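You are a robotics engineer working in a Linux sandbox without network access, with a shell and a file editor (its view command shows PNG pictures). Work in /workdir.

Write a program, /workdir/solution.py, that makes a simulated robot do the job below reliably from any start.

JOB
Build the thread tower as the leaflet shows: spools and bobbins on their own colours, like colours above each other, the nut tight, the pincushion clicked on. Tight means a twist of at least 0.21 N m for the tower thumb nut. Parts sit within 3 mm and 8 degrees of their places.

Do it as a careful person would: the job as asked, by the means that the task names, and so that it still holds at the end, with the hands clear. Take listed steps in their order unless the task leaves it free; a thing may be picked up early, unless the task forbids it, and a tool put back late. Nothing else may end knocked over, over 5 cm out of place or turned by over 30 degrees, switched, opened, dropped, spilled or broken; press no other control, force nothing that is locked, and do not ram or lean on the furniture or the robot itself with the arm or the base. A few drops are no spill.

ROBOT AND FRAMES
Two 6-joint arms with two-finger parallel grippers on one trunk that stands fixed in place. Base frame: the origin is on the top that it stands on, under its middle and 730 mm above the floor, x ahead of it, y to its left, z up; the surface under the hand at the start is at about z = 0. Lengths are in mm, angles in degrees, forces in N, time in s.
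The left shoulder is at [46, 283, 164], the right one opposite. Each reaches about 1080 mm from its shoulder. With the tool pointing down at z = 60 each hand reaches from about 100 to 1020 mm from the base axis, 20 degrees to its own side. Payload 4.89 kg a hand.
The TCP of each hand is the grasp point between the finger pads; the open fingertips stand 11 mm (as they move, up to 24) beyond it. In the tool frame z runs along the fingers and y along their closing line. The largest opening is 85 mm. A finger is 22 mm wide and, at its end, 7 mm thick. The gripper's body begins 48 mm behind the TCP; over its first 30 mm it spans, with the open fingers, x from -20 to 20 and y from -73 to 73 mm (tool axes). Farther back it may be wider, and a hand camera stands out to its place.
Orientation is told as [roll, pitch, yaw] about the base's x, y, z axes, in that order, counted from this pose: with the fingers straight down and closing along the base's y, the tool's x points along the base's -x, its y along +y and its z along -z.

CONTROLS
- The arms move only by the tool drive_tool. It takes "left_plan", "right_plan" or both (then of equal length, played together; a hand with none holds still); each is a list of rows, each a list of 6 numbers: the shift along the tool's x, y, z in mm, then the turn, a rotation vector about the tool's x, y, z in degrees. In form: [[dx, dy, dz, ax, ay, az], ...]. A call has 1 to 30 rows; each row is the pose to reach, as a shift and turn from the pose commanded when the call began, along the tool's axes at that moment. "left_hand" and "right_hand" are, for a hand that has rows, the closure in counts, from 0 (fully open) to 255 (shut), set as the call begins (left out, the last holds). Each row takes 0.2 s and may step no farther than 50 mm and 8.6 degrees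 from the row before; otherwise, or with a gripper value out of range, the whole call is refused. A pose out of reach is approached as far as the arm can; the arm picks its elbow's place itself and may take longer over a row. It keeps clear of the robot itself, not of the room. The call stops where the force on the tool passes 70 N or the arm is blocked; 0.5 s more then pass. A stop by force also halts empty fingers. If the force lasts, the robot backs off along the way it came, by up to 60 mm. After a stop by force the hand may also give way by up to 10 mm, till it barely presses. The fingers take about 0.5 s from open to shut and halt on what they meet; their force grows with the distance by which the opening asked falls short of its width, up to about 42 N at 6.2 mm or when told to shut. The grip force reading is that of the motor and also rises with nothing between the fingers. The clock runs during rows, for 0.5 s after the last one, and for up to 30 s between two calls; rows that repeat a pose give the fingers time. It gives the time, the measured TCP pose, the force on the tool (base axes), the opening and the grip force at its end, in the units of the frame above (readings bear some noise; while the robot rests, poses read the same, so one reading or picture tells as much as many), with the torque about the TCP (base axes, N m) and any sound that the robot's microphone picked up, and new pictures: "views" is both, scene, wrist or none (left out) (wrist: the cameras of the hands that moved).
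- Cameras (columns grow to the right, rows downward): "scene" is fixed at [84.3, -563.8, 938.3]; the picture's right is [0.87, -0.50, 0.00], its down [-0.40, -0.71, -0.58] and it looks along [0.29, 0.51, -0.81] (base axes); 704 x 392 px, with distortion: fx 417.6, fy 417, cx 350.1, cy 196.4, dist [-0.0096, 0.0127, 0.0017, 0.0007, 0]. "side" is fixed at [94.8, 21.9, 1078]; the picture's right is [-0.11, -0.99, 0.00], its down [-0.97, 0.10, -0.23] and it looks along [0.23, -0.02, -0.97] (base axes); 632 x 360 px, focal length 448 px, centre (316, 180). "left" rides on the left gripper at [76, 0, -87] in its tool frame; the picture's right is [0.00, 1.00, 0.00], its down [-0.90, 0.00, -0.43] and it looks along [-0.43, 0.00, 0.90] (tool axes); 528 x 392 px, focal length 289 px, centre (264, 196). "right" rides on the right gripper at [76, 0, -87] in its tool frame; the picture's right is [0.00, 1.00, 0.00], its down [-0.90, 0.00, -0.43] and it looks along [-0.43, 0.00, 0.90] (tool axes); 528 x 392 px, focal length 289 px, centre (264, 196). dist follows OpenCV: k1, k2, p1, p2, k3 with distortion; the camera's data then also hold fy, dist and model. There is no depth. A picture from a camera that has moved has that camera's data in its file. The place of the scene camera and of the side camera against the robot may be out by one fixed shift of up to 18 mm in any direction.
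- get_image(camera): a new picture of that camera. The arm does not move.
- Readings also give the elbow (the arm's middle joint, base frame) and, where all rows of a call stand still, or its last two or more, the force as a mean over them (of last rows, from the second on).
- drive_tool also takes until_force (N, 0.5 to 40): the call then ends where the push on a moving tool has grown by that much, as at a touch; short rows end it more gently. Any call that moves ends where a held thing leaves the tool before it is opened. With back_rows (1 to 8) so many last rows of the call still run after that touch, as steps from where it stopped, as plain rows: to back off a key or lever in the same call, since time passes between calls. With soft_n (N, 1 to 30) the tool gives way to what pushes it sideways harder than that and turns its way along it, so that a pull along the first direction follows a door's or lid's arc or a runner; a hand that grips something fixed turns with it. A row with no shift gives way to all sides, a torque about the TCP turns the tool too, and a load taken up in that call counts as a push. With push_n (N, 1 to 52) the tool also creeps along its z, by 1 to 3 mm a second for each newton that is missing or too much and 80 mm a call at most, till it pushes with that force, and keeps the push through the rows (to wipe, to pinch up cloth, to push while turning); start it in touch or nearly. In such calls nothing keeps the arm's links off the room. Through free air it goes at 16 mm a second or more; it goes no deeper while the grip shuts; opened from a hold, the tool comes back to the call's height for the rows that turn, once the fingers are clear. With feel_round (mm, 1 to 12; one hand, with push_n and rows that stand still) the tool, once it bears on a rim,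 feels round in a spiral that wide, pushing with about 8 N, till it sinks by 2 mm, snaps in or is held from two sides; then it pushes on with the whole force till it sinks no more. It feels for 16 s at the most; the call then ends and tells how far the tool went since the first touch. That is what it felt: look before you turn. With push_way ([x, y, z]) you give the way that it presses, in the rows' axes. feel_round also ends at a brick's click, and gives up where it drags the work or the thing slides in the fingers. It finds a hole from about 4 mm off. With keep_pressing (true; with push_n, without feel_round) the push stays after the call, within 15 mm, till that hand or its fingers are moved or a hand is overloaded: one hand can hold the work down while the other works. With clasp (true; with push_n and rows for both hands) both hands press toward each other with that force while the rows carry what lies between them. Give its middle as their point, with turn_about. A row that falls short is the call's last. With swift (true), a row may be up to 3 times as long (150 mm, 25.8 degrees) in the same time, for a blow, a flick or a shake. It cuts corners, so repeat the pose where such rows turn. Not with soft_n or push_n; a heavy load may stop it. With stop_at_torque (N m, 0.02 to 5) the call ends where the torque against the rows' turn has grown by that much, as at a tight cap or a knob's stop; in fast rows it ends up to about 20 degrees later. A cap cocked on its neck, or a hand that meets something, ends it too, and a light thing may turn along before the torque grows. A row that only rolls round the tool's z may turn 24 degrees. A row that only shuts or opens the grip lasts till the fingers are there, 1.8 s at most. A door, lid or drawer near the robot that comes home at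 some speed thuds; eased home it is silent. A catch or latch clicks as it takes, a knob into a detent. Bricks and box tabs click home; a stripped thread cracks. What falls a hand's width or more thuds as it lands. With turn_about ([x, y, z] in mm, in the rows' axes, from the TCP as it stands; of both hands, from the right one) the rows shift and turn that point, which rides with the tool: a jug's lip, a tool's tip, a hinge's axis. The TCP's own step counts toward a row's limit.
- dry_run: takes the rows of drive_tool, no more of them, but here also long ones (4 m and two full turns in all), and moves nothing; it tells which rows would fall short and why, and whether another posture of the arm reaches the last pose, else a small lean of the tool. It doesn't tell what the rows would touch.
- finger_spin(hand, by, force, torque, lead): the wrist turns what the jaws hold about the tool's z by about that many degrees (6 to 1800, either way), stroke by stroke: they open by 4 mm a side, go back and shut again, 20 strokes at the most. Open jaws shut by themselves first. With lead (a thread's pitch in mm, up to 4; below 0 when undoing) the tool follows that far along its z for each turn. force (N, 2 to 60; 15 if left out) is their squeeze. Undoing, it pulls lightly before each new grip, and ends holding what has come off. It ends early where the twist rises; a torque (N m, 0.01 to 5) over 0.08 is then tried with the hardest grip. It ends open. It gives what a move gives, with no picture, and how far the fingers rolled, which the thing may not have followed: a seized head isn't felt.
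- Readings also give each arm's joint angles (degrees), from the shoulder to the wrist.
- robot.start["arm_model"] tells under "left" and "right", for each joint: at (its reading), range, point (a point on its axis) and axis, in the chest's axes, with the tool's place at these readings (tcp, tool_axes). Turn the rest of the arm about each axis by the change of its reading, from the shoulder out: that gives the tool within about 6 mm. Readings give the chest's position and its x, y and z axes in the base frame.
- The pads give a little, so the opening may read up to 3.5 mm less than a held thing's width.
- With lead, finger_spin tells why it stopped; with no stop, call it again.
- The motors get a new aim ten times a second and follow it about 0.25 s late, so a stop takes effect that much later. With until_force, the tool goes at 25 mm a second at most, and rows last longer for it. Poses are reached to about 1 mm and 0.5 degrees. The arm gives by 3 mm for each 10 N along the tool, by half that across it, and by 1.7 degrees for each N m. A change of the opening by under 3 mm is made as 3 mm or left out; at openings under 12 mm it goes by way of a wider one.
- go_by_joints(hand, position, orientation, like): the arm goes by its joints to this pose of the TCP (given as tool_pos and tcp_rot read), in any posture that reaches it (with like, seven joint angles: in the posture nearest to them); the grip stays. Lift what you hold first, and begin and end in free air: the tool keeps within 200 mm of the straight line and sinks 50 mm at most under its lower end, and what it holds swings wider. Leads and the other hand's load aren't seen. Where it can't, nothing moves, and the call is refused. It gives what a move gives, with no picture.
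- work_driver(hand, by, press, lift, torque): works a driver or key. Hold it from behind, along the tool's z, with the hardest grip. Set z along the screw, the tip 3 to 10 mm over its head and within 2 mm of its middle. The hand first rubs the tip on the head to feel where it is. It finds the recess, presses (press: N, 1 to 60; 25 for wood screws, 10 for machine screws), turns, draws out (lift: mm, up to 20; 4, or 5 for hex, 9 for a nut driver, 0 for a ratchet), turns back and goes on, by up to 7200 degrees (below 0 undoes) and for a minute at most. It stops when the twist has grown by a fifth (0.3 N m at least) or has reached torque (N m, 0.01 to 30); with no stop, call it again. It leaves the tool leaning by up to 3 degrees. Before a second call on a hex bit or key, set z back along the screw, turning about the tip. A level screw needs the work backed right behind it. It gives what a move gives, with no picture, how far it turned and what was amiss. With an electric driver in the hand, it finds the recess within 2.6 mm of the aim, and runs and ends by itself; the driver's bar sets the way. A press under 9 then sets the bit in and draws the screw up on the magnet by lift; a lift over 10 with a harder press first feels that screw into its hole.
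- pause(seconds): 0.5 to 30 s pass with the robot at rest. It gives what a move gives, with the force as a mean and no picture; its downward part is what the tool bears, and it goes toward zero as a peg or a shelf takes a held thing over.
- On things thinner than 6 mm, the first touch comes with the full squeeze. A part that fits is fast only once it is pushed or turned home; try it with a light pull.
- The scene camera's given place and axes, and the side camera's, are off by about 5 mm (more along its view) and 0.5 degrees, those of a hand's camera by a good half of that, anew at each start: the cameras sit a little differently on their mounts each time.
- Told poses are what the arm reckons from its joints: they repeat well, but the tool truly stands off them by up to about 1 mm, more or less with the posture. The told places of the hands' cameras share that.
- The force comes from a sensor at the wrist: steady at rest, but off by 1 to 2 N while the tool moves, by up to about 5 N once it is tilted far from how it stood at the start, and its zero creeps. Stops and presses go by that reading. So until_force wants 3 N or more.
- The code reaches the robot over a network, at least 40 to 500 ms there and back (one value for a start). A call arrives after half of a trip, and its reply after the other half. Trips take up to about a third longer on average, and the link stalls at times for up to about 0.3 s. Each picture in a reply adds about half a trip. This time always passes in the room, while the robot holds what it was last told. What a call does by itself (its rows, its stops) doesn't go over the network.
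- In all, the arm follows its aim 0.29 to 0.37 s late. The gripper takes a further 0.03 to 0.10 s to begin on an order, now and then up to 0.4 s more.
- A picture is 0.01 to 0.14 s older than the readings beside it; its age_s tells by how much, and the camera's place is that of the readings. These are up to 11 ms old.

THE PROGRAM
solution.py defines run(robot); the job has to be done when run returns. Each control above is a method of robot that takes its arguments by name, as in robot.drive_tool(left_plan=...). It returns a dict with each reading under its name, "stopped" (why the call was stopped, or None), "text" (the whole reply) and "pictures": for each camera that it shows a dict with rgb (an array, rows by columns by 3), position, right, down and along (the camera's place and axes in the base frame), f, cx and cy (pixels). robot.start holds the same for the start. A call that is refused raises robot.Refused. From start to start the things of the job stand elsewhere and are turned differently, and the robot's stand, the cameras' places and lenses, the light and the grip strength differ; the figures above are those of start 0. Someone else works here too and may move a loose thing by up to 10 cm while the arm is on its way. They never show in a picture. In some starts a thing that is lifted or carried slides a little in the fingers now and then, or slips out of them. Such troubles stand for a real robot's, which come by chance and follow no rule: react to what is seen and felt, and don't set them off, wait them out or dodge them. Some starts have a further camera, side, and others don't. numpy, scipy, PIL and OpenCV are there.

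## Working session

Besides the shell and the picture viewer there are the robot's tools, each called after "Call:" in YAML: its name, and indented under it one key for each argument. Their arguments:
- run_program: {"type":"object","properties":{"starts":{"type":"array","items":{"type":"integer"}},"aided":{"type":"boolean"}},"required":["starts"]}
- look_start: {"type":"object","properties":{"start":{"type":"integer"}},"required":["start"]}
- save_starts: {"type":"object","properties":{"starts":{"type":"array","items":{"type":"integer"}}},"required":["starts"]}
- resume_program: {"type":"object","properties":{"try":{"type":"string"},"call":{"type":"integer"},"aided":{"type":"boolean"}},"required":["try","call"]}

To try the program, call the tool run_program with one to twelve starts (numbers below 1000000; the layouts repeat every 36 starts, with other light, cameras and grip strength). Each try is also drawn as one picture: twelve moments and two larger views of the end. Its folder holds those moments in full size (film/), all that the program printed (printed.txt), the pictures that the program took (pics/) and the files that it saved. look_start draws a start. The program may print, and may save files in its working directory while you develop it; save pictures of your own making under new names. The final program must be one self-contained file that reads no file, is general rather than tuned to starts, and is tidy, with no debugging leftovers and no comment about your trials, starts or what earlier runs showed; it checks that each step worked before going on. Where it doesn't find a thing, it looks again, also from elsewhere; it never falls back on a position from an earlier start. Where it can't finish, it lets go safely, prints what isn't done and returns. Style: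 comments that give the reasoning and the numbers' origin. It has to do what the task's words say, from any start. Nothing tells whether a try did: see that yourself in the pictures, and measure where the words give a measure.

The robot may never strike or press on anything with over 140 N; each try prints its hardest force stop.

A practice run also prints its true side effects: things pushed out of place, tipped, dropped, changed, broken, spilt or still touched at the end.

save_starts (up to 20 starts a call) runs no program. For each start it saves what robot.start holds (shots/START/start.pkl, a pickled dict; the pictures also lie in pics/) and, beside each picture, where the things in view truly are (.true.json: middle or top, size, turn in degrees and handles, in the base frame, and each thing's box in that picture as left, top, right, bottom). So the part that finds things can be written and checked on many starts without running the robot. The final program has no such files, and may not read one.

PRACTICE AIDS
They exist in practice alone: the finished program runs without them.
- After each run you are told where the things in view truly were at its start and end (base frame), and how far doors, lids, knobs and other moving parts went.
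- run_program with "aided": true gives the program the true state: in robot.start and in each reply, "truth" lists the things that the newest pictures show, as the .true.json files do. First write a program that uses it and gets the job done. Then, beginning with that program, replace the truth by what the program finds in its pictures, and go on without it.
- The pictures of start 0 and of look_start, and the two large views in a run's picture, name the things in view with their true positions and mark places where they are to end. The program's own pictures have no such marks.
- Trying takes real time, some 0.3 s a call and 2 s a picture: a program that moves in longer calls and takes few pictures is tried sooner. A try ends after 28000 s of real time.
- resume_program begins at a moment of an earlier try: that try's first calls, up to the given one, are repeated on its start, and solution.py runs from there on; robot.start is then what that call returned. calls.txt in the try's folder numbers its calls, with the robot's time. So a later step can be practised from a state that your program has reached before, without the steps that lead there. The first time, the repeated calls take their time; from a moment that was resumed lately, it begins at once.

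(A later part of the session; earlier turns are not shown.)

```bash
cd /workdir && sed -n 1,380p src/p3.py
```

```text
# ------------------------------------------------------------------ the job

@dataclass(frozen=True)
class Step:
    """One picture of the leaflet: which parts go where."""
    kind: Kind
    host: Kind     # the part that gives the place
    height: float  # of the seat above the host's foot
    entry: float   # of the top of the peg or rod above the seat


STEPS = (Step(SPOOL, BASE, 22, 33), Step(LONG, BASE, 22, 164), Step(TIER, BASE, 86, 100),
         Step(BOBBIN, TIER, 8, 15), Step(SHORT, BASE, 112, 74), Step(TOP, BASE, 140, 46),
         Step(NUT, BASE, 166, 20), Step(THIMBLE, TOP, 7, 12), Step(CUSHION, BASE, 177, 9))
NUT_SEAT = 159      # the nut slides to 166, where its thread takes; the rest is screwed
NUT_PITCH = 1.25    # M8
NUT_TWIST = 0.33    # N m: the 0.21 asked for, and half as much again for the sensor's error
JAW_ROOM = 13       # how much wider than a part the jaws open
LEANS = (0, 10, -10, 20, -20, 30, -30, 35, -35, 40, 45, 50)


def grips(kind, place, yaws, leans):
    """Hand poses that hold an upright part with the fingertips' lowest corner at the part's grip height."""
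    slant = np.radians(np.abs(leans))
    heights = kind.tip + GRIP_DEPTH * np.cos(slant) + 11 * np.sin(slant)
    return np.c_[place + heights[:, None] * UP, yaws, leans]


def carry(group, pose):
    """Move some parts together, so that the first one comes to this pose."""
    motion = pose @ inverse(group[0].pose)
    for part in group:
        part.pose = motion @ part.pose


def square(centre, half):
    return centre[:2] - half, centre[:2] + half


class Job:
    def __init__(self, robot):
        self.arms = [Arm(robot, side) for side in ("left", "right")]
        self.tower = []      # the base and what is on it
        self.loose = []      # the parts that wait
        self.furniture = {}  # cylinders for the tray and what stands round it, on each arm's side
        self.middle = 0.0    # y of the line between the two trays
        self.active = None   # the arm that may be near the tower

    @property
    def base(self):
        return self.tower[0]

    def built(self, kind):
        return [part for part in self.tower if part.kind is kind]

    def obstacles(self, but=None):
        floor = [(400, 0, 2000, 0, 0)]
        return floor + cylinders_of(self.tower + self.loose, but) + sum(self.furniture.values(), [])

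    def arm_for(self, place):
        return self.arms[0 if place[1] > self.middle else 1]

    # ---- looking

    def park(self, arm):
        """Out to its own side, where the hand is clear of the tower and its camera still sees it."""
        arm.go([400, 400 * arm.sign, 268, -100 * arm.sign, -15], self.obstacles(), OPENINGS[-1])

    def use(self, arm):
        if self.active not in (None, arm):
            self.park(self.active)
        self.active = arm

    def look_at(self, arm, target, yaw, lean=0, distance=330):
        """A picture of the target from the pose nearest to the wanted one that the arm can take."""
        turns, tilts = (values.ravel() for values in np.meshgrid(np.arange(-180, 180, 15), np.arange(-20, 31, 10)))
        poses = np.c_[np.zeros((len(turns), 3)), yaw + turns, tilts]
        # 20 degrees off the fingers' direction lies the middle of what they leave free.
        sight = distance * np.array([np.sin(np.radians(20)), 0, -np.cos(np.radians(20))])
        poses[:, :3] = target - apply(hand_frame(poses), HAND_EYE + sight)
        poses, obstacles = arm.unwound(poses), self.obstacles()
        opening = None if arm.held else OPENINGS[-1]
        cost = arm.crowding(poses, opening or arm.opening, obstacles, arm.held) + np.hypot(turns, 2 * (tilts - lean)) / 30
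        for index in np.argsort(cost)[:min(8, np.isfinite(cost).sum())]:
            corners = arm.route(poses[index], obstacles, opening)
            if corners:
                arm.follow(corners, opening)
                break
        return arm.look()

    def find_base(self, arm):
        """Find the base, and use its discs as a target to calibrate this arm's camera on."""
        self.use(arm)
        guesses = [part.place for part in self.tower] + [(300, 0, 0), (260, 150, 0), (260, -150, 0), (450, 0, 0)]
        for guess in guesses:
            view = self.look_at(arm, guess, -45 * arm.sign, 0, 400)
            found = candidates(BASE, [view], square(np.array(guess), 250), levels=(0,))
            if not found or found[0].quality < 0.55:
                continue
            views = [view] + [self.look_at(arm, found[0].place + 40 * UP, yaw * arm.sign, lean)
                              for yaw, lean in ((-115, 0), (-35, -20), (45, 20))]
            base = calibrate(arm, views, found[0])
            trace("base", arm.side, base.place, base.yaw, base.quality, arm.mount[:3, 3])  # dev
            if base.quality > 0.7 and measure(base, views[-1:]).quality > 0.7:
                turn_to_orange(base, views)
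                return base
        raise Trouble("the base is nowhere to be seen")

    def side_area(self, arm):
        return square(np.array([350, self.middle + 280 * arm.sign]), np.array([250, 220]))

    def furnish(self, arm, views):
        """Note the tray's rim as an obstacle, and keep off what stands beside it: the leaflet or the basket."""
        corners = find_tray(views, self.side_area(arm))
        if corners is None:
            return
        low, high = corners.min(0), corners.max(0)
        outer = corners + 5 * np.sign(corners - corners.mean(0))
        things = [(x, y, 5, 0, 14) for start, end in zip(outer, np.roll(outer, 1, 0))
                  for x, y in np.linspace(start, end, 36, endpoint=False)]
        if arm.sign > 0:  # the basket, 90 high, begins 60 beside the left tray
            things += [(x, high[1] + 130, 70, 0, 95) for x in np.linspace(low[0] + 50, high[0] - 50, 5)]
        else:             # the leaflet leans back from the right tray's far rim by 0.63 of its height
            things += [(high[0] + 45 + 0.63 * z, y, 25, 0, z + 15)
                       for z in range(0, 270, 30) for y in np.arange(low[1] - 40, high[1] + 50, 30)]
        self.furniture[arm] = things

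    def take_stock(self, views, area):
        """Replace what is known of the loose parts in an area by what these views show."""
        def covered(part):
            inside = (part.place[:2] > area[0]).all() and (part.place[:2] < area[1]).all()
            return inside and sum(visible_outline([part], view, self.tower)[1] for view in views) > 1.2

        kinds = [kind for kind in LOOSE_KINDS if len(self.built(kind)) < kind.count]
        found = find_parts(kinds, views, area, self.tower)
        kept = [part for part in self.loose if not covered(part)
                and all(norm(part.place - other.place) > 15 for other in found)]
        self.loose = []
        for kind in kinds:
            fresh, older = ([part for part in parts if part.kind is kind] for parts in (found, kept))
            if kind.count == len(COLOURS) and fresh:
                # Each colour is there once, so the hues are shared out among those still wanted.
                wanted = [colour for colour in range(6) if all(part.colour != colour for part in self.built(kind))]
                hues = np.array([tint(part, views, found + self.tower)[0] for part in fresh])
                misfit = np.minimum(np.abs(wrapped(hues[:, None] - HUES[wanted])), 40)
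                for row, column in zip(*linear_sum_assignment(misfit ** 2)):
                    fresh[row].colour = wanted[column] if misfit[row, column] < 40 else None
                fresh = [part for part in fresh if part.colour is not None]
                older = [part for part in older if all(part.colour != other.colour for other in fresh)]
            self.loose += fresh + older
        trace("stock", [(p.name, p.place.round(1).tolist(), round(p.quality, 2)) for p in found])  # dev

    def survey(self, arm, attempt=0):
        """Look over an arm's tray and the table round it from four sides; on each attempt from other ones."""
        self.use(arm)
        y, twist = self.middle + 270 * arm.sign, (0, 30, -30)[attempt % 3]
        views = [self.look_at(arm, (x, y, 0), (yaw + twist) * arm.sign, 0, distance)
                 for x, yaw, distance in ((350, 60, 360), (280, 0, 330), (440, 0, 330), (350, -70, 360))]
        if arm not in self.furniture:
            self.furnish(arm, views)
        self.take_stock(views, self.side_area(arm))

    def search_round(self, place):
        """Look closely at the ground round a place, from three sides."""
        arm = self.arm_for(place)
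        self.use(arm)
        views = [self.look_at(arm, place, yaw * arm.sign, 0, 340) for yaw in (60, -30, -120)]
        self.take_stock(views, square(place, 190))

    def waiting(self, kind):
        """The loose parts of a kind.  If none is known, look again, and ever farther afield."""
        home = self.arms[0 if kind in (SPOOL, BOBBIN, LONG, SHORT) else 1]
        other = self.arms[home is self.arms[0]]
        searches = [(self.survey, home, 1), (self.survey, other, 1)]
        searches += [(self.search_round, np.array([x, self.middle + y * home.sign, 0.0]))
                     for x, y in ((170, 130), (480, 100), (170, -130), (560, 330), (480, -100), (330, 520))]
        searches += [(self.survey, home, 2)]
        while not any(part.kind is kind for part in self.loose):
            if not searches:
                raise LookupError(f"no {kind.name} is to be found")
            search, *where = searches.pop(0)
            search(*where)
        return [part for part in self.loose if part.kind is kind]

    def storey(self, host):
        """The base or a tier, and the parts on its pegs."""
        kinds = [step.kind for step in STEPS if step.host is host.kind and step.kind.count > 1]
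        return [host] + [part for part in self.tower if part.kind in kinds]

    def adjust(self, group, views, hiding, spread):
        """Move a group of the tower's parts to where the views show them.  Returns whether they do."""
        seen = measure(group[0], views, self.tower + hiding, group[1:], spread=spread)
        trace("tower" if group is self.tower else "  storey " + seen.name, seen.place - group[0].place, round(wrapped(seen.yaw - group[0].yaw), 2), "q %.2f shown %.2f" % (seen.quality, seen.shown), truth(seen))  # dev
        if seen.quality < 0.5 or seen.shown < 0.1:
            return False
        seen.pose[2, 3] = group[0].place[2]
        carry(group, seen.pose)
        return True

    def sight_tower(self, views, hiding=()):
        """Bring the whole tower, and then each storey within its play on the rod, to where the views show it."""
        if not self.adjust(self.tower, views, list(hiding), (3, 3, 0.3, 0, 0, 2)):
            return False
        for host in self.tower:
            if host.kind.spots:
                self.adjust(self.storey(host), views, list(hiding), (0, 0, 0, 0, 0, 2))
        return True

    def refind_tower(self, arm):
        """The tower doesn't show where it was: find its uppermost ring of discs again."""
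        mark = (self.built(TIER) or self.tower)[0]
        views = [self.look_at(arm, self.base.place + 70 * UP, yaw * arm.sign, -10) for yaw in (-110, -20)]
        hiding = [arm.load] if arm.held else []
        if self.sight_tower(views, hiding):
            return
        found = candidates(mark.kind, views, square(mark.place, 200), levels=mark.place[2:])
        if not found or found[0].quality < 0.5:
            raise Trouble("the tower can't be made out")
        turn_to_orange(found[0], views)
        carry(self.tower, found[0].pose @ inverse(mark.pose) @ self.base.pose)
        self.sight_tower(views, hiding)

    # ---- taking

    def seat(self, step, index):
        """The frame in which a part is to end: on the rod, or on the host's peg of this index."""
        host = self.built(step.host)[0]
        return host.pose @ frame(step.height * UP) if index is None else frame(host.spot(index, step.height))

    def peg_for(self, step, part):
        """The peg of the part's colour; for a thimble, the nearest free one."""
        if step.kind is not THIMBLE:
            return part.colour
        places = [self.seat(step, index)[:3, 3] for index in range(2)]
        return min((index for index in range(2) if all(norm(places[index] - other.place) > 20 for other in self.built(THIMBLE))),
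                   key=lambda index: norm(places[index] - part.place))

    def grasps(self, arm, part, seat):
        """Ways to take a part and set it on its seat, as (cost, taking pose, setting pose), the best first."""
        kind, yaws = part.kind, np.arange(0.0, 360, 5)
        obstacles, opening, ways = self.obstacles(but=part), kind.width + JAW_ROOM, []
        for lean in LEANS:
            leans = np.full(len(yaws), float(lean))
            takes = arm.unwound(grips(kind, part.place, yaws, leans))
            sets = arm.unwound(grips(kind, seat[:3, 3], yaws + azimuth(seat[:3, 0]) - part.yaw, leans))
            cost = (arm.crowding(takes, opening, obstacles)[:, None] + arm.crowding(sets, opening, obstacles)
                    + np.abs(takes[:, 3, None] - sets[:, 3]) / 300 + np.abs(takes[:, 3, None] - arm.pose[3]) / 600
                    + abs(lean) / 15)
            if kind.count > 1:  # the rod should not stand between the camera and the part
                cost += 5 * (np.abs(wrapped(sets[:, 3] - azimuth(seat[:3, 3] - self.base.place))) < 30)
            # A tier has to arrive turned like the base (the thimble tier: or half a turn from that).
            turn = yaws - yaws[:, None]
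            cost[turn % {TIER: 360, TOP: 180}.get(kind, 5) != 0] = np.inf
            ways += [(row.min(), take, sets[row.argmin()]) for take, row in zip(takes, cost) if np.isfinite(row.min())]
            if sum(way[0] < abs(lean) / 15 + 0.6 for way in ways) > 5:
                break  # more lean could only cost more
        return sorted(ways, key=lambda way: way[0])

    def approach(self, arm, part, seat):
        """Bring the open jaws over a part.  Returns the poses for taking and for setting it."""
        opening = part.kind.width + JAW_ROOM
        for cost, take, put in self.grasps(arm, part, seat)[:40]:
            hover = raised(take, part.kind.height - part.kind.tip + 32)
            corners = arm.route(hover, self.obstacles(), opening, onward=[take])
            if corners:
                trace("grasp", part.name, round(cost, 2), take, put)  # dev
                arm.follow(corners, opening)
                return take, put
        raise Trouble(f"there is no room to grip the {part.name}")

    def check_loose(self, view, target):
        """Measure the target afresh.  If it or a neighbour has left its place, find them again."""
        others = self.loose + self.tower
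        for part in self.loose:
            if norm((part.place - target.place)[:2]) > 130:
                continue
            seen = measure(part, [view], others, reach=5.0)
            if part is target or seen.shown > 0.8 and seen.quality < 0.5: trace("hover", part.name, part is target, seen.place - part.place, round(wrapped(seen.yaw - part.yaw), 1), "q %.2f shown %.2f" % (seen.quality, seen.shown))  # dev
            if part is target and seen.quality > 0.45:
                part.pose = seen.pose
            elif part is target or seen.shown > 0.9 and seen.quality < 0.3:
                raise Trouble(f"the {part.name} has been moved")

    def take(self, arm, part, seat):
        """Pick a part up.  Returns the yaw at which the hand is to set it."""
        planned_at = part.place.copy()
        take, put = self.approach(arm, part, seat)
        self.check_loose(arm.look(), part)
        take[:3] += part.place - planned_at
        if norm(part.place - planned_at) > 1.5:
            arm.move(raised(take, arm.pose[2] - take[2]))
        if arm.move(take, step=5, until_force=8) and arm.pose[2] > take[2] + 3:
            raise Trouble(f"the fingers met something beside the {part.name}")
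        arm.jaws(0)
        if abs(arm.opening - part.kind.width) > 4:
            raise Trouble(f"the jaws missed the {part.name}")
        hold = inverse(arm.hand) @ part.pose
        hold[1, 3] = 0  # closing, the jaws have drawn it to their middle
        arm.held = Part(part.kind, hold, part.colour)
        self.loose.remove(part)
        self.taken = part
        return put[3]

    # ---- setting

    def check_hold(self, arm, view):
        """See whether the part has slid in the fingers, and if so, how it sits now."""
        load = arm.load
        near = measure(load, [view], axes=frame(arm.hand[:3, 3], arm.pose[3]), spread=(1, 1, 0, 0, 0, 1))
        free = measure(load, [view], axes=frame(arm.hand[:3, 3], arm.pose[3]), spread=(4, 1, 4, 0, 6, 4), reach=8.0)
        for p in (near, free): trace("hold", load.name, frame(yaw=arm.pose[3])[:3, :3].T @ (p.place - load.place), Rotation.from_matrix(p.pose[:3, :3] @ load.pose[:3, :3].T).as_rotvec(degrees=True) @ frame(yaw=arm.pose[3])[:3, :3], "q %.2f shown %.2f" % (p.quality, p.shown), truth(load, arm.pose[3]))  # dev
        best = free if free.quality > near.quality + 0.15 else near
        if best.quality > 0.5:
            arm.held.pose = inverse(arm.hand) @ best.pose

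    def setting_pose(self, arm, seat, yaw):
        """The hand's pose that puts the held part on the seat, with about this yaw."""
        pose = hand_pose(seat @ inverse(arm.held.pose))
        period = {TIER: 360, TOP: 180}.get(arm.held.kind, 0.1)
        turn = period * np.round((yaw - pose[3]) / period)
        return arm.unwound(hand_pose(seat @ frame(yaw=turn) @ inverse(arm.held.pose)))

    def line_up(self, arm, step, index, yaw):
        """Carry the part over its peg, and see both in one picture.  Returns the pose that seats it."""
        for _ in range(3):
            arm.go(raised(self.setting_pose(arm, self.seat(step, index), yaw), step.entry + 14), self.obstacles())
            views = [arm.look()]
            self.check_hold(arm, views[0])
            if step.kind is TIER:  # it hides the tower from its own hand
                views.append(self.arms[arm is self.arms[0]].look())
            if self.sight_tower(views, [arm.load]):
                goal = self.setting_pose(arm, self.seat(step, index), yaw)
                arm.move(raised(goal, step.entry + 6))
                return goal
            self.refind_tower(arm)
        raise Trouble("the tower doesn't stay where it is seen")

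    def thread(self, arm, goal):
        """Lower the part over its peg until it bears on its seat.

        Where it rubs, a light push takes it on.  Only where that fails does it stand on a rim and
        have to feel for the hole: feeling round on the peg would drag the tower about.
        """
        arm.move(raised(goal, -3), step=4, until_force=4)
        trace("thread", arm.hand[2, 3] - goal[2])  # dev
        for _ in range(5):
            before = arm.hand[2, 3] - goal[2]
            if before > 2:
                arm.press(8)
                trace("pushed", hand_pose(arm.hand) - goal)  # dev
            above = arm.hand[2, 3] - goal[2]
            if above < 5:
                return
            if above > before - 3:
                arm.press(8, feel_round=4)
                trace("felt", hand_pose(arm.hand) - goal)  # dev
        raise Trouble(f"the {arm.held.name} doesn't go on")

    def click_on(self, arm):
        """Press the pincushion down the stud, a little harder each time, until it is heard to snap home."""
        for force in (14, 20, 28, 36, 44, 52):
            if "snap" not in arm.heard:
                arm.press(force)
        arm.move(hand_pose(arm.hand))  # ease off
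        if "snap" not in arm.heard:
            raise Trouble("the pincushion hasn't clicked on")

    def let_go(self, arm):
        """Open the jaws and draw them up, clear of the part."""
        kind, arm.held = arm.held.kind, None
        arm.jaws(kind.width + JAW_ROOM)
        arm.move(raised(arm.pose, kind.height - kind.tip + 32), step=15)

    def check_seat(self, arm, part):
        """See that a part sits where it should; a tier's own turn is noted, since it has play on the rod."""
        views = [arm.look()]
        if part.kind.spots:
            views = [self.look_at(arm, part.place, yaw * arm.sign, 0, 250) for yaw in (0, -90)]
```

```bash
cd /workdir && sed -n 381,800p src/p3.py; cat dev/tail.py dev/build.sh
```

```text
        seen = measure(part, views, self.tower, spread=(0.5, 0.5, 3, 0, 0, 4))
        trace("seat", part.name, seen.place - part.place, round(wrapped(seen.yaw - part.yaw), 2), "q %.2f shown %.2f" % (seen.quality, seen.shown), truth(part), "rel", round(wrapped(seen.yaw - self.base.yaw, 180), 1) if part.kind.spots else "")  # dev
        if part.kind.spots:
            part.pose = frame(part.place, seen.yaw)

    def fit(self, step):
        """Fetch one part of a step and set it on the tower."""
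        part = max(self.waiting(step.kind), key=lambda part: part.quality if step.kind is THIMBLE else -abs(part.place[1] - self.middle))
        arm = self.arm_for(part.place)
        self.use(arm)
        index = self.peg_for(step, part)
        yaw = self.take(arm, part, self.seat(step, index))
        goal = self.line_up(arm, step, index, yaw)
        arm.heard = ""
        self.thread(arm, goal)
        if step.kind is CUSHION:
            self.click_on(arm)
        part = Part(part.kind, frame(self.seat(step, index)[:3, 3], arm.load.yaw), part.colour)
        self.let_go(arm)
        self.tower.append(part)
        self.check_seat(arm, part)

    def tighten(self):
        """Screw the nut down with the upright hand until the twist is reached."""
        nut, arm = self.built(NUT)[0], self.active
        grip = grips(NUT, nut.place, [0.0], np.zeros(1))[0]
        grip[3] = arm.pan(grip)[0] + 60
        arm.go(raised(grip, 40), self.obstacles(), NUT.width + JAW_ROOM)
        arm.move(grip, step=5, until_force=8)
        for _ in range(6):
            stopped = arm.spin(by=1800, lead=NUT_PITCH, torque=NUT_TWIST)["stopped"]
            if stopped:
                break
        trace("nut", arm.hand[2, 3] - grip[2], stopped)  # dev
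        arm.move(raised(arm.pose, 45), step=15)
        nut.pose = self.base.pose @ frame(NUT_SEAT * UP)
        self.check_seat(arm, nut)
        self.check_seat(arm, self.built(TOP)[0])

    def recover(self):
        """After trouble: get the hand free, and look at what lies under it."""
        arm = self.active
        if arm.held and arm.opening > arm.held.kind.width - 8:
            goal = self.setting_pose(arm, self.taken.pose, arm.pose[3])
            arm.go(raised(goal, 10), self.obstacles())
            arm.move(raised(goal, -5), step=3, until_force=4)
            self.let_go(arm)
            self.loose.append(self.taken)
        arm.held = None
        self.search_round(arm.pose[:3] * [1, 1, 0])

    def build(self):
        left, right = self.arms
        self.park(left)
        self.tower = [self.find_base(right)]
        self.middle = self.base.place[1]
        self.survey(right)
        base = self.find_base(left)
        # The arms' reckonings differ by a mm or two; more than that means that the base was moved.
        if norm(base.place - self.base.place) < 5:
            left.offset = self.base.place - base.place
        else:
            self.tower = [base]
        self.survey(left)
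        for step in STEPS:
            troubles = 0
            while len(self.built(step.kind)) < step.kind.count:
                try:
                    self.fit(step)
                except Trouble as trouble:
                    print(f"Trying again: {trouble}.")
                    trace("TROUBLE", trouble)  # dev
                    troubles += 1
                    if troubles > 3:
                        raise
                    self.recover()
            if step.kind is NUT:
                self.tighten()
        self.park(self.active)
        for arm in self.arms: arm.look()  # dev


def run(robot):
    job = Job(robot)
    try:
        job.build()
        print("The thread tower is built.")
    except (Trouble, LookupError) as trouble:
        print(f"Not finished: {trouble}.")


# ---- dev harness
import pickle as _pk, traceback as _tb, time as _tm
np.set_printoptions(precision=2, suppress=True, linewidth=250)
_T=[0.0]; _LOG=[]; _OUT=[]
def trace(*a):
    _OUT.append('%6.1f #%d '%(_T[0],len(_LOG)-1)+' '.join(str(round(float(x),2)) if isinstance(x,float) else str(x) for x in a))
def truth(part,yaw=0.0):
    for n,k,o in _LOG[::-1]:
        if isinstance(o,dict) and o.get('pictures'):
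            c=apply(part.pose,part.kind.height/2*UP)
            t=[x for x in o.get('truth') or [] if part.kind.name.split()[-1] == x['name'].split()[-1] and (part.kind.name in x['name'])]
            if not t: return ''
            x=min(t,key=lambda x:norm(x['centre']-c))
            return 'TRUE %s tilt %s'%((frame(yaw=yaw)[:3,:3].T@(x['centre']-c)).round(1),x['tilt'])+(' dyaw %.1f'%wrapped(x['yaw']-part.yaw) if part.kind.spots else '')
    return ''
def extras(r): return [l[:95] for l in r['text'].split('\n') if not l.startswith(('left','right','chest','time','head'))]
class _Rec:
    def __init__(s,r): s.r=r; s.start=r.start; s.Refused=r.Refused; _LOG.append(('start',{},{k:v for k,v in r.start.items() if k!='pictures'}))
    def __getattr__(s,n):
        def f(**k):
            try: o=getattr(s.r,n)(**k)
            except s.r.Refused as e: _LOG.append((n,k,str(e))); raise
            _LOG.append((n,k,{a:b for a,b in o.items() if a!='truth' or o.get('pictures')})); _T[0]=o.get('time',_T[0]); return o
        return f
_run=run
def run(robot):
    t=_tm.process_time()
    try: _run(_Rec(robot))
    except Exception: trace('CRASH',_tb.format_exc()); print(_tb.format_exc())
    trace('cpu',_tm.process_time()-t)
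    open('trace.txt','w').write('\n'.join(_OUT)+'\n'); _pk.dump(_LOG,open('log.pkl','wb'))
#!/bin/bash
cd /workdir
if [ "$1" = final ]; then cat src/p1.py src/p2.py src/p3.py | grep -v '# dev$' > solution.py
else cat src/p1.py src/p2.py src/p3.py $1 dev/tail.py > solution.py; fi
python3 -c "import ast;ast.parse(open('solution.py').read())"; wc -l solution.py
```

```bash
cd /workdir && cat dev/ld.py dev/t3.py dev/t2.py dev/pics.py dev/tr.sh dev/ed.py; ls runs | tr '\n' ' '; nproc; free -g
```

```text
import sys,pickle,types,numpy as np,cv2
sys.path.insert(0,'/workdir/dev')
np.set_printoptions(precision=2,suppress=True,linewidth=200)
M=types.ModuleType('M'); sys.modules['M']=M
exec(compile(''.join(open(f'/workdir/src/p{i}.py').read() for i in (1,2,3)),'sol','exec'),M.__dict__)
M.trace=lambda *a:None; M.truth=lambda *a:''; M.extras=lambda r:''
def log(run): return pickle.load(open(f'/workdir/runs/{run}/log.pkl','rb'))
def view(L,i,cal):
    o=L[i][2]; side=list(o['pictures'])[0]
    a=M.Arm.__new__(M.Arm); a.side=side; a.heard=''; a.mount,a.offset=cal[side]; a.read(o)
    v=M.View(o['pictures'][side],a); v.raw=np.array(o['pictures'][side]['rgb']); v.truth=o.get('truth'); return v
def crop(v,p,half,size=260,gain=1.3):
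    c=v.pixels(M.apply(M.inverse(v.pose),p)); h=half*v.focus/M.norm(v.eye-p); k=size/2/h
    A=np.array([[k,0,size/2-k*c[0]],[0,k,size/2-k*c[1]]])
    return np.clip(cv2.warpAffine(v.raw.astype(np.float32),A,(size,size),flags=cv2.INTER_CUBIC)*gain,0,255).astype(np.uint8)[...,::-1].copy()
def sheet(ims,n,out='/workdir/tmp/a.png'):
    ims=list(ims)+[np.zeros_like(ims[0])]*(-len(ims)%n)
    cv2.imwrite(out,np.vstack([np.hstack(ims[i:i+n]) for i in range(0,len(ims),n)]))
from viz import overlay
import sys,time; sys.path.insert(0,'/workdir/dev')
from ld import *
ims=[];res=[]
for s in sys.argv[2:]:
    L=log(f'017_start{s}'); meta=L[-1][2]; base=M.Part(M.BASE,meta['base'])
    for name,side,place,ids in meta['shots']:
        kind=[k for k in M.LOOSE_KINDS if name.endswith(k.name)][0]
        vs=[view(L,i,meta['cal']) for i in ids]; t=time.process_time()
        c=M.candidates(kind,vs[:3],M.square(place,130),[base],tilts=(0,)+kind.falls if kind.count<6 else kind.falls)
        t=time.process_time()-t
        if not c: print(s,name,'none'); continue
        b=c[0]; rival=[p for p in c if M.norm(p.middle-b.middle)>15][:2]; alt=[p for p in c if M.norm(p.middle-b.middle)<15 and (p.pose[:3,2]@b.pose[:3,2])<0.8][:1]
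        f=M.measure(b,vs[3:],spread=(3,3,3,10,10,10))
        tr=[x for v in vs[:3] for x in v.truth if x['name'].endswith(kind.name)]
        tr=min(tr,key=lambda x:M.norm(x['centre']-b.middle)) if tr else None
        print(s,name,'%.1fs'%t,'q %.2f tilt %d'%(b.quality,b.tilt),b.middle.round(0),'rivals',['%.2f'%p.quality for p in rival],'alt',['%.2f/%d'%(p.quality,p.tilt) for p in alt],'| close q %.2f sh %.1f tilt %.0f'%(f.quality,f.shown,f.tilt),(f.middle-b.middle).round(1),'tint %d %.2f'%M.tint(b,vs[:3]),'| true',tr and ((tr['centre']-b.middle).round(0),tr['tilt']))
        res.append((s,kind.name,ids,f.pose,f.quality))
        ims+=[overlay(M,v,kind,f.pose,130,raw=v.raw,gain=1.3) for v in vs[3:]]
sheet(ims,12,sys.argv[1]+'.png'); pickle.dump(res,open(sys.argv[1]+'.pkl','wb'))
from t1 import *
for k in (1,3,5,10,11,12,14,16):
    o,T=load(k)
    for h,s in(('left',1),('right',-1)):
        a,b,V=o[h]; V=V[4:8]; t=time.time()
        y=b.place[1]+s*280; area=((100,y-220),(600,y+220))
        S=find_parts(LOOSE_KINDS,V,area,[b]); c=find_tray(V,area)
        print(k,h[0],round(b.q0,2),round(b.quality,2),round(b.yaw),''.join(str(sum(p.kind is kk for p in S)) for kk in LOOSE_KINDS),[sorted(round(tint(p,V,S)[0]) for p in S if p.kind is kk) for kk in(SPOOL,BOBBIN)],[(round(p.quality,2),round(tint(p,V,S)[1],2)) for p in S if p.kind is THIMBLE],c.min(0).round(),c.max(0).round(),norm(np.diff(c,axis=0),axis=1)[:2].round(),round(time.time()-t,1))
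# usage: pics.py out.png scale run:idx[:x0,y0,x1,y1] ...
import pickle,sys,numpy as np,cv2
out=sys.argv[1]; sc=float(sys.argv[2]); ims=[]; C={}
for a in sys.argv[3:]:
    p=a.split(':'); d=p[0]
    if d not in C: C={d:pickle.load(open(f'/workdir/runs/{d}/log.pkl','rb'))}
    for i in p[1].split('+'):
        i=int(i)
        while not (isinstance(C[d][i][2],dict) and C[d][i][2].get('pictures')): i-=1
        for cam,pic in C[d][i][2]['pictures'].items():
            im=np.array(pic['rgb'])[:,:,::-1]
            if len(p)>2:
                x0,y0,x1,y1=map(int,p[2].split(',')); im=im[y0:y1,x0:x1]
            im=cv2.resize(im,None,fx=sc,fy=sc,interpolation=cv2.INTER_CUBIC)
            cv2.putText(im,f'{d} #{i}',(4,14),0,0.45,(0,255,255),1); ims.append(im)
h=max(i.shape[0] for i in ims); w=max(i.shape[1] for i in ims); n=max(1,1600//w); n=min(n,len(ims))
S=np.zeros((h*-(-len(ims)//n),w*n,3),np.uint8)
for k,i in enumerate(ims): S[k//n*h:k//n*h+i.shape[0],k%n*w:k%n*w+i.shape[1]]=i
cv2.imwrite(out,S)
#!/bin/bash
# tr.sh run from to
awk -v a=$2 -v b=$3 '{n=substr($2,2)+0} n>=a&&n<=b' /workdir/runs/$1/trace.txt | sed 's/the force on the tool changed.*//; s/  */ /g; s/\[ /[/g; s/ \]/]/g; s/{} \[\]//; s/stopped in row/stop/' | cut -c1-${4:-210}

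def sub(path,old,new):
    path='/workdir/src/'+path+'.py'; s=open(path).read(); assert s.count(old)==1,(path,old,s.count(old)); open(path,'w').write(s.replace(old,new))
def between(path,a,b,new):
    path='/workdir/src/'+path+'.py'; s=open(path).read(); assert s.count(a)==1,(a,s.count(a)); i=s.index(a); j=s.index(b,i+1) if b else len(s); open(path,'w').write(s[:i]+new+s[j:])
002_start0 003_start0 004_start0 005_start0 006_start0 007_start0 008_start0 009_start0 010_start1 010_start10 010_start11 010_start12 010_start14 010_start16 010_start3 010_start5 011_start11 012_start11 013_start11 014_start14 015_start0 015_start14 015_start3 016_start1 016_start10 016_start11 016_start12 016_start13 016_start2 016_start4 016_start5 016_start6 016_start7 016_start8 016_start9 017_start0 017_start10 017_start2 017_start5 018_start10 2
               total        used        free      shared  buff/cache   available
Mem:               3           0           3           0           0           3
Swap:              0           0           0
```

View /workdir/tmp/f1.png

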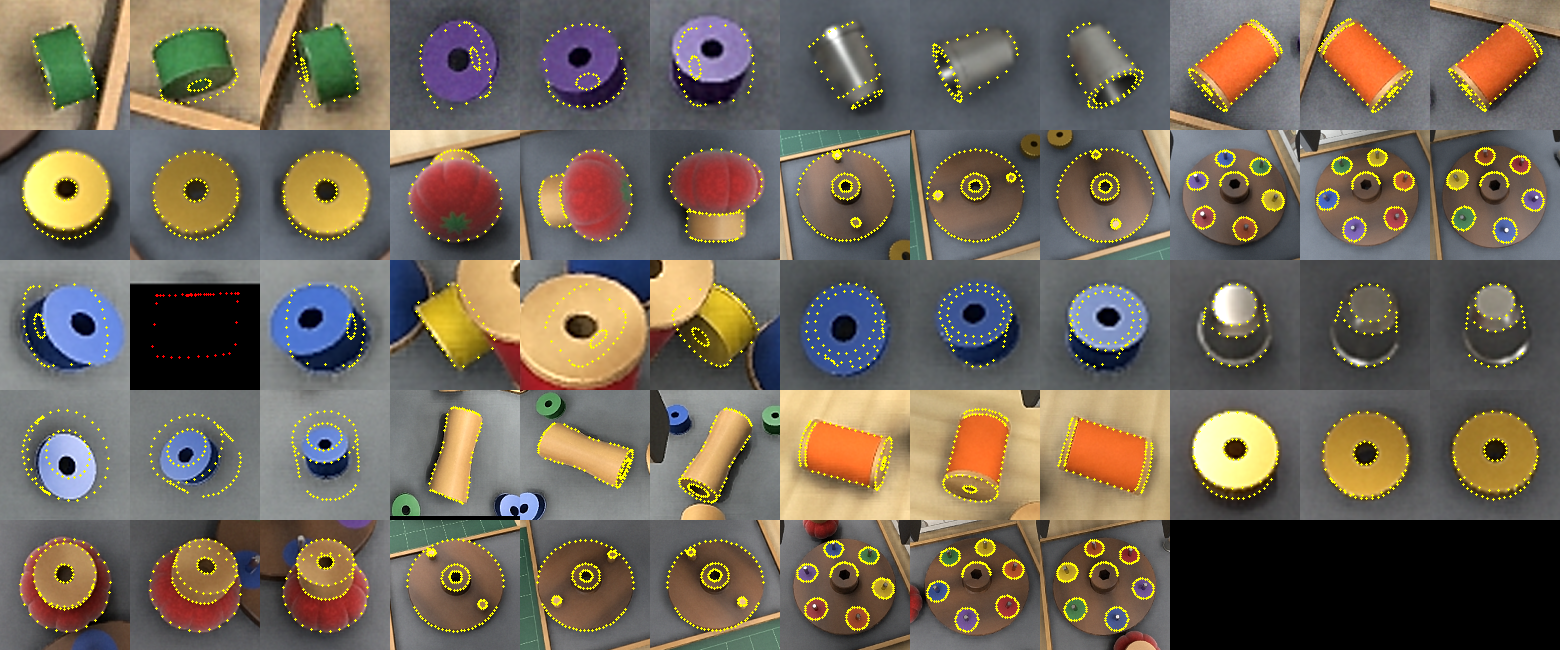

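View /workdir/start0/pics/000_scene.png

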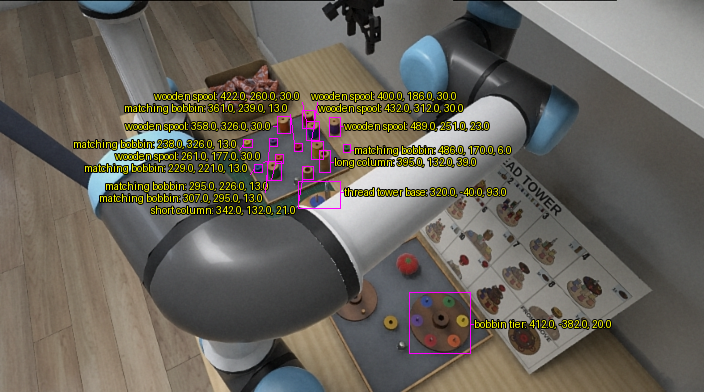

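```bash
cd /workdir/dev && cat t1.py slides.py x_drop.py && time python3 t2.py
```

```text
import sys,pickle,time
sys.path.insert(0,'/workdir/src')
from p1 import *
np.set_printoptions(precision=2,suppress=True,linewidth=200)
class FA:
    def __init__(s,h): s.h=h; s.mount=np.eye(4); s.offset=np.zeros(3)
    def view(s,l):
        r=l['read']; s.opening=r[s.h+'_gripper_width']
        s.told_tool=shifted(r[s.h+'_tool_pos'],Rotation.from_euler('xyz',r[s.h+'_tcp_rot'],degrees=True).as_rotvec(degrees=True))@np.diag([-1.,1,-1,1])
        return View(l['pic'],s)
def load(k):
    L=pickle.load(open(f'/workdir/runs/010_start{k}/log.pkl','rb')); out={}
    for h,o in(('left',0),('right',9)):
        a=FA(h)
        v=a.view(L[o]); b=candidates(BASE,[v],((100,-250),(520,250)),(),(0,))[0]
        V=[a.view(l) for l in L[o:o+4]]
        b2=calibrate(a,V,b); turn_to_orange(b2,V); b2.q0=b.quality
        out[h]=(a,b2,[a.view(l) for l in L[o:o+9]])
    T={(t['name'],tuple(t['centre'])):t for l in L for t in l['read']['truth']}
    return out,list(T.values())
import sys,re,glob,numpy as np
def arrs(l): return [np.array(list(map(float,m.split()))) for m in re.findall(r'\[([-\d\. e]+)\]',l)]
n=0
for f in sorted(sum((glob.glob(f'/workdir/runs/{a}*/trace.txt') for a in sys.argv[1:]),[])):
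    L=[l.strip() for l in open(f) if ' hold ' in l]
    for a,b in zip(L[::2],L[1::2]):
        n+=1
        qa,qb=(float(re.search(r'q (-?[\d.]+)',x)[1]) for x in (a,b)); A=arrs(b)
        t=re.search(r'tilt (\d+)',b)
        if (t and (int(t[1])>1 or np.abs(A[2][[0,2]]).max()>1.9)) or qb>qa+0.14 or qa<0.55:
            print(f.split('/')[3][4:],re.sub(r'\s+',' ',b.split(' ',1)[1]).replace('hold ',''),'near q',qa)
print(n)


def _build(self):
    global LEANS
    left, right = self.arms
    self.park(left)
    self.tower = [self.find_base(right)]
    self.middle = self.base.place[1]
    self.survey(right)
    base = self.find_base(left)
    left.offset = self.base.place - base.place
    self.survey(left)
    lay = abs(self.middle + 39) < 4
    rng = np.random.default_rng(int(abs(self.base.place[0]) * 10))
    todo = [p for k in (BOBBIN, THIMBLE, SHORT, LONG, SPOOL, NUT, CUSHION, TOP, TIER) for p in self.loose if p.kind is k and (p.colour is None or p.colour < (3 if k is BOBBIN else 1))]
    shots = []
    for part in todo:
        try:
            arm = self.arm_for(part.place); self.use(arm)
            LEANS = (-30, -20, 0, 20, 40) if not part.kind.spots else (0,)
            self.take(arm, part, part.pose)
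            start = arm.pose
            if lay and not part.kind.spots:
                g = raised(start, 70); g[4] += 90 if g[4] < -15 else -60
                arm.go(g, self.obstacles())
                g[2] = 10
                arm.move(g, step=5, until_force=4)
            else:
                g = raised(start, rng.uniform(50, 90)); g[4] += rng.uniform(20, 60) * (1 if g[4] < 10 else -1) * (0.4 if part.kind.spots else 1)
                arm.move(raised(start, g[2] - start[2])); arm.move(g)
            arm.held = None
            arm.jaws(part.kind.width + 20)
            arm.move(raised(arm.pose, 70))
            place = part.place * [1, 1, 0]
            ids = []
            for yaw, d in ((60, 340), (-30, 340), (-120, 340), (-75, 230), (15, 230), (105, 230)):
                self.look_at(arm, place, yaw * arm.sign, 0, d); ids.append(len(_LOG) - 1)
            shots.append((part.name, arm.side, place, ids))
            trace("SHOT", shots[-1])
        except Trouble as t:
            trace("TROUBLE", t); arm.held = None; arm.jaws(85)
    _LOG.append(("meta", {}, dict(shots=shots, cal={a.side: (a.mount, a.offset) for a in self.arms}, base=self.base.pose)))
Job.build = _build
1 l 0.86 0.91 86 006110601 [[18, 45, 120, 222, 268, 357], [19, 49, 122, 224, 269, 358]] [(0.66, 0.08)] [212. 100.] [448. 358.] [258. 236.] 5.2
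1 r 0.77 0.91 86 110001011 [[], []] [(0.64, 0.14)] [ 212. -460.] [ 490. -182.] [278. 278.] 4.7
3 l 0.8 0.92 -95 006110601 [[18, 45, 117, 223, 268, 357], [17, 45, 123, 224, 268, 357]] [(0.72, 0.09)] [162. 150.] [400. 408.] [258. 238.] 4.1
3 r 0.95 0.94 -95 110001011 [[], []] [(0.76, 0.05)] [ 160. -410.] [ 438. -132.] [278. 278.] 4.1
5 l 0.88 0.9 -92 006110601 [[19, 48, 122, 222, 264, 357], [17, 48, 125, 225, 267, 358]] [(0.54, 0.11)] [212. 200.] [448. 458.] [236. 258.] 4.1
5 r 0.92 0.93 -92 110001011 [[], []] [(0.61, 0.1)] [ 210. -358.] [488. -78.] [278. 280.] 4.1
10 l 0.92 0.93 -85 006110601 [[17, 44, 116, 222, 272, 358], [15, 45, 119, 224, 273, 359]] [(0.6, 0.22)] [212. 102.] [450. 360.] [258. 238.] 4.2
10 r 0.77 0.89 -85 110001011 [[], []] [(0.61, 0.12)] [ 212. -459.] [ 490. -179.] [280. 278.] 4.0
11 l 0.82 0.91 81 006110601 [[18, 49, 134, 224, 261, 355], [18, 48, 134, 224, 260, 353]] [(0.76, 0.05)] [146. 164.] [386. 424.] [260. 240.] 4.0
11 r 0.76 0.94 81 110001011 [[], []] [(0.67, 0.07)] [ 162. -409.] [ 442. -131.] [280. 278.] 4.3
12 l 0.93 0.91 3 006110601 [[19, 46, 116, 223, 267, 357], [15, 47, 124, 223, 266, 357]] [(0.66, 0.08)] [212.  51.] [448. 309.] [258. 236.] 4.1
12 r 0.95 0.94 3 110001011 [[], []] [(0.71, 0.16)] [ 212. -511.] [ 490. -233.] [278. 278.] 4.1
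14 l 0.93 0.93 176 006110601 [[19, 49, 128, 221, 265, 357], [18, 48, 127, 224, 264, 357]] [(0.63, 0.14)] [212. 101.] [450. 359.] [238. 258.] 4.1
14 r 0.86 0.93 176 110001011 [[], []] [(0.77, 0.08)] [ 201. -453.] [ 487. -166.] [279. 280.] 4.0
16 l 0.71 0.91 -90 006110601 [[19, 49, 136, 223, 257, 355], [19, 52, 135, 223, 255, 354]] [(0.61, 0.05)] [212. 101.] [450. 359.] [238. 258.] 4.1
16 r 0.96 0.94 -90 110001011 [[], []] [(0.65, 0.07)] [ 210. -460.] [ 488. -182.] [278. 278.] 4.4
real	1m11.182s
user	2m11.926s
sys	0m2.251s
```

```bash
cd /workdir && grep -h -E "slipped|left the tool" runs/016_*/trace.txt | cut -c1-230; grep -E " seat .*tier" runs/01[568]_*/trace.txt | cut -c6-200 | head -40
```

```text
 289.8 #198    drive l [ 363.56  186.77  259.78 -120.03  -30.05] 7 miss [38.19 -0.33 65.55] F [-1.7, 0.8, 1.3] w 0.0 {} ['stopped in row 5 (left hand): the held thing left the tool; the commanded pose is now the measu']
 289.8 #198 TROUBLE the long column slipped out of the fingers
 163.7 #106    drive l [416.85 295.92 123.27  -5.15  -0.1 ] 3 miss [ 0.2  -0.11 -0.13] F [0.4, -0.3, -0.9] w 0.0 {} ['stopped in row 3 (left hand): the held thing left the tool; the commanded pose is now the measu']
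 163.7 #106 TROUBLE the red spool slipped out of the fingers
  94.1 #60    drive l [358.68 195.02 105.23 -19.85   0.04] 3 miss [0.26 0.12 0.13] F [0.0, 0.5, 0.0] w 0.0 {} ['stopped in row 3 (left hand): the held thing left the tool; the commanded pose is now the measu']
  94.1 #60 TROUBLE the purple spool slipped out of the fingers
 197.3 #122    drive l [ 309.68  310.61  105.32 -124.95   -0.07] 3 miss [ 0.13 -0.34  0.32] F [-0.3, 0.1, 0.5] w 0.0 {} ['stopped in row 3 (left hand): the held thing left the tool; the commanded pose is now the measu']
 197.3 #122 TROUBLE the green spool slipped out of the fingers
015_start0/trace.txt: 370.9 #205 seat bobbin tier [ 0.14 -0.22 -0.09] -1.03 q 0.91 shown 1.86
015_start0/trace.txt: 610.0 #344 seat thimble tier [ 0.1   0.16 -1.49] 0.53 q 0.78 shown 1.85
015_start0/trace.txt: 814.5 #377 seat thimble tier [-0.15 -0.03 -1.59] -0.14 q 0.77 shown 1.29
015_start14/trace.txt: 350.7 #194 seat bobbin tier [-0.23  0.2   0.08] -0.17 q 0.94 shown 1.85
015_start14/trace.txt: 729.5 #551 seat thimble tier [-0.63  0.38 -1.17] -0.98 q 0.77 shown 1.85
015_start14/trace.txt: 924.6 #582 seat thimble tier [-0.54  0.01 -1.42] -0.33 q 0.76 shown 1.29
015_start3/trace.txt: 376.0 #213 seat bobbin tier [ 0.02 -0.62 -0.  ] -0.13 q 0.94 shown 1.81
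015_start3/trace.txt: 631.1 #367 seat thimble tier [ 0.75 -0.72 -1.37] -4.63 q 0.80 shown 1.85
015_start3/trace.txt: 826.5 #400 seat thimble tier [ 0.33 -0.73 -1.44] -0.54 q 0.80 shown 1.29
016_start10/trace.txt: 444.7 #233 seat bobbin tier [ 0.05 -1.7   0.34] -2.69 q 0.92 shown 1.85 TRUE [-1.  -2.1  0. ] tilt 0 dyaw -3.1 rel -3.0
016_start10/trace.txt: 685.4 #371 seat thimble tier [-0.36 -0.03 -1.24] 0.4 q 0.75 shown 1.85  rel 0.3
016_start10/trace.txt: 884.3 #401 seat thimble tier [-0.74  0.02 -1.5 ] 0.78 q 0.74 shown 1.29  rel 0.2
016_start12/trace.txt: 600.5 #302 seat bobbin tier [-1.47  0.53  0.35] 0.29 q 0.95 shown 1.85 TRUE [-2.1  2.3  0. ] tilt 0 dyaw 0.4 rel -0.3
016_start12/trace.txt: 879.9 #450 seat thimble tier [ 0.52 -0.12 -1.43] 0.4 q 0.76 shown 1.85  rel 0.4
016_start2/trace.txt: 453.6 #271 seat bobbin tier [-0.25 -0.96  0.01] -2.86 q 0.93 shown 1.85 TRUE [ 1.2 -1.8  0. ] tilt 0 dyaw -2.5 rel -2.8
016_start2/trace.txt: 690.5 #412 seat thimble tier [-0.25  0.09 -1.36] 0.71 q 0.74 shown 1.85  rel 0.9
016_start2/trace.txt: 885.3 #442 seat thimble tier [-0.12  0.56 -1.67] 1.95 q 0.75 shown 1.29  rel 2.2
016_start5/trace.txt: 570.2 #295 seat bobbin tier [0.55 0.36 0.18] 0.04 q 0.91 shown 1.85 TRUE [ 1.3 -0.4  0. ] tilt 0 dyaw -0.4 rel 0.1
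016_start5/trace.txt: 813.5 #430 seat thimble tier [-0.35 -0.14 -1.15] -0.82 q 0.76 shown 1.85  rel -0.6
016_start5/trace.txt:1010.4 #460 seat thimble tier [-0.1  -0.79 -1.27] -1.66 q 0.74 shown 1.29  rel -1.6
016_start8/trace.txt: 375.4 #236 seat bobbin tier [0.01 0.15 0.83] -1.17 q 0.95 shown 1.85 TRUE [0.5 0.5 0. ] tilt 0 dyaw -1.2 rel -1.1
016_start8/trace.txt: 587.9 #375 seat thimble tier [ 0.42  0.2  -0.65] -0.81 q 0.78 shown 1.85  rel -0.6
```

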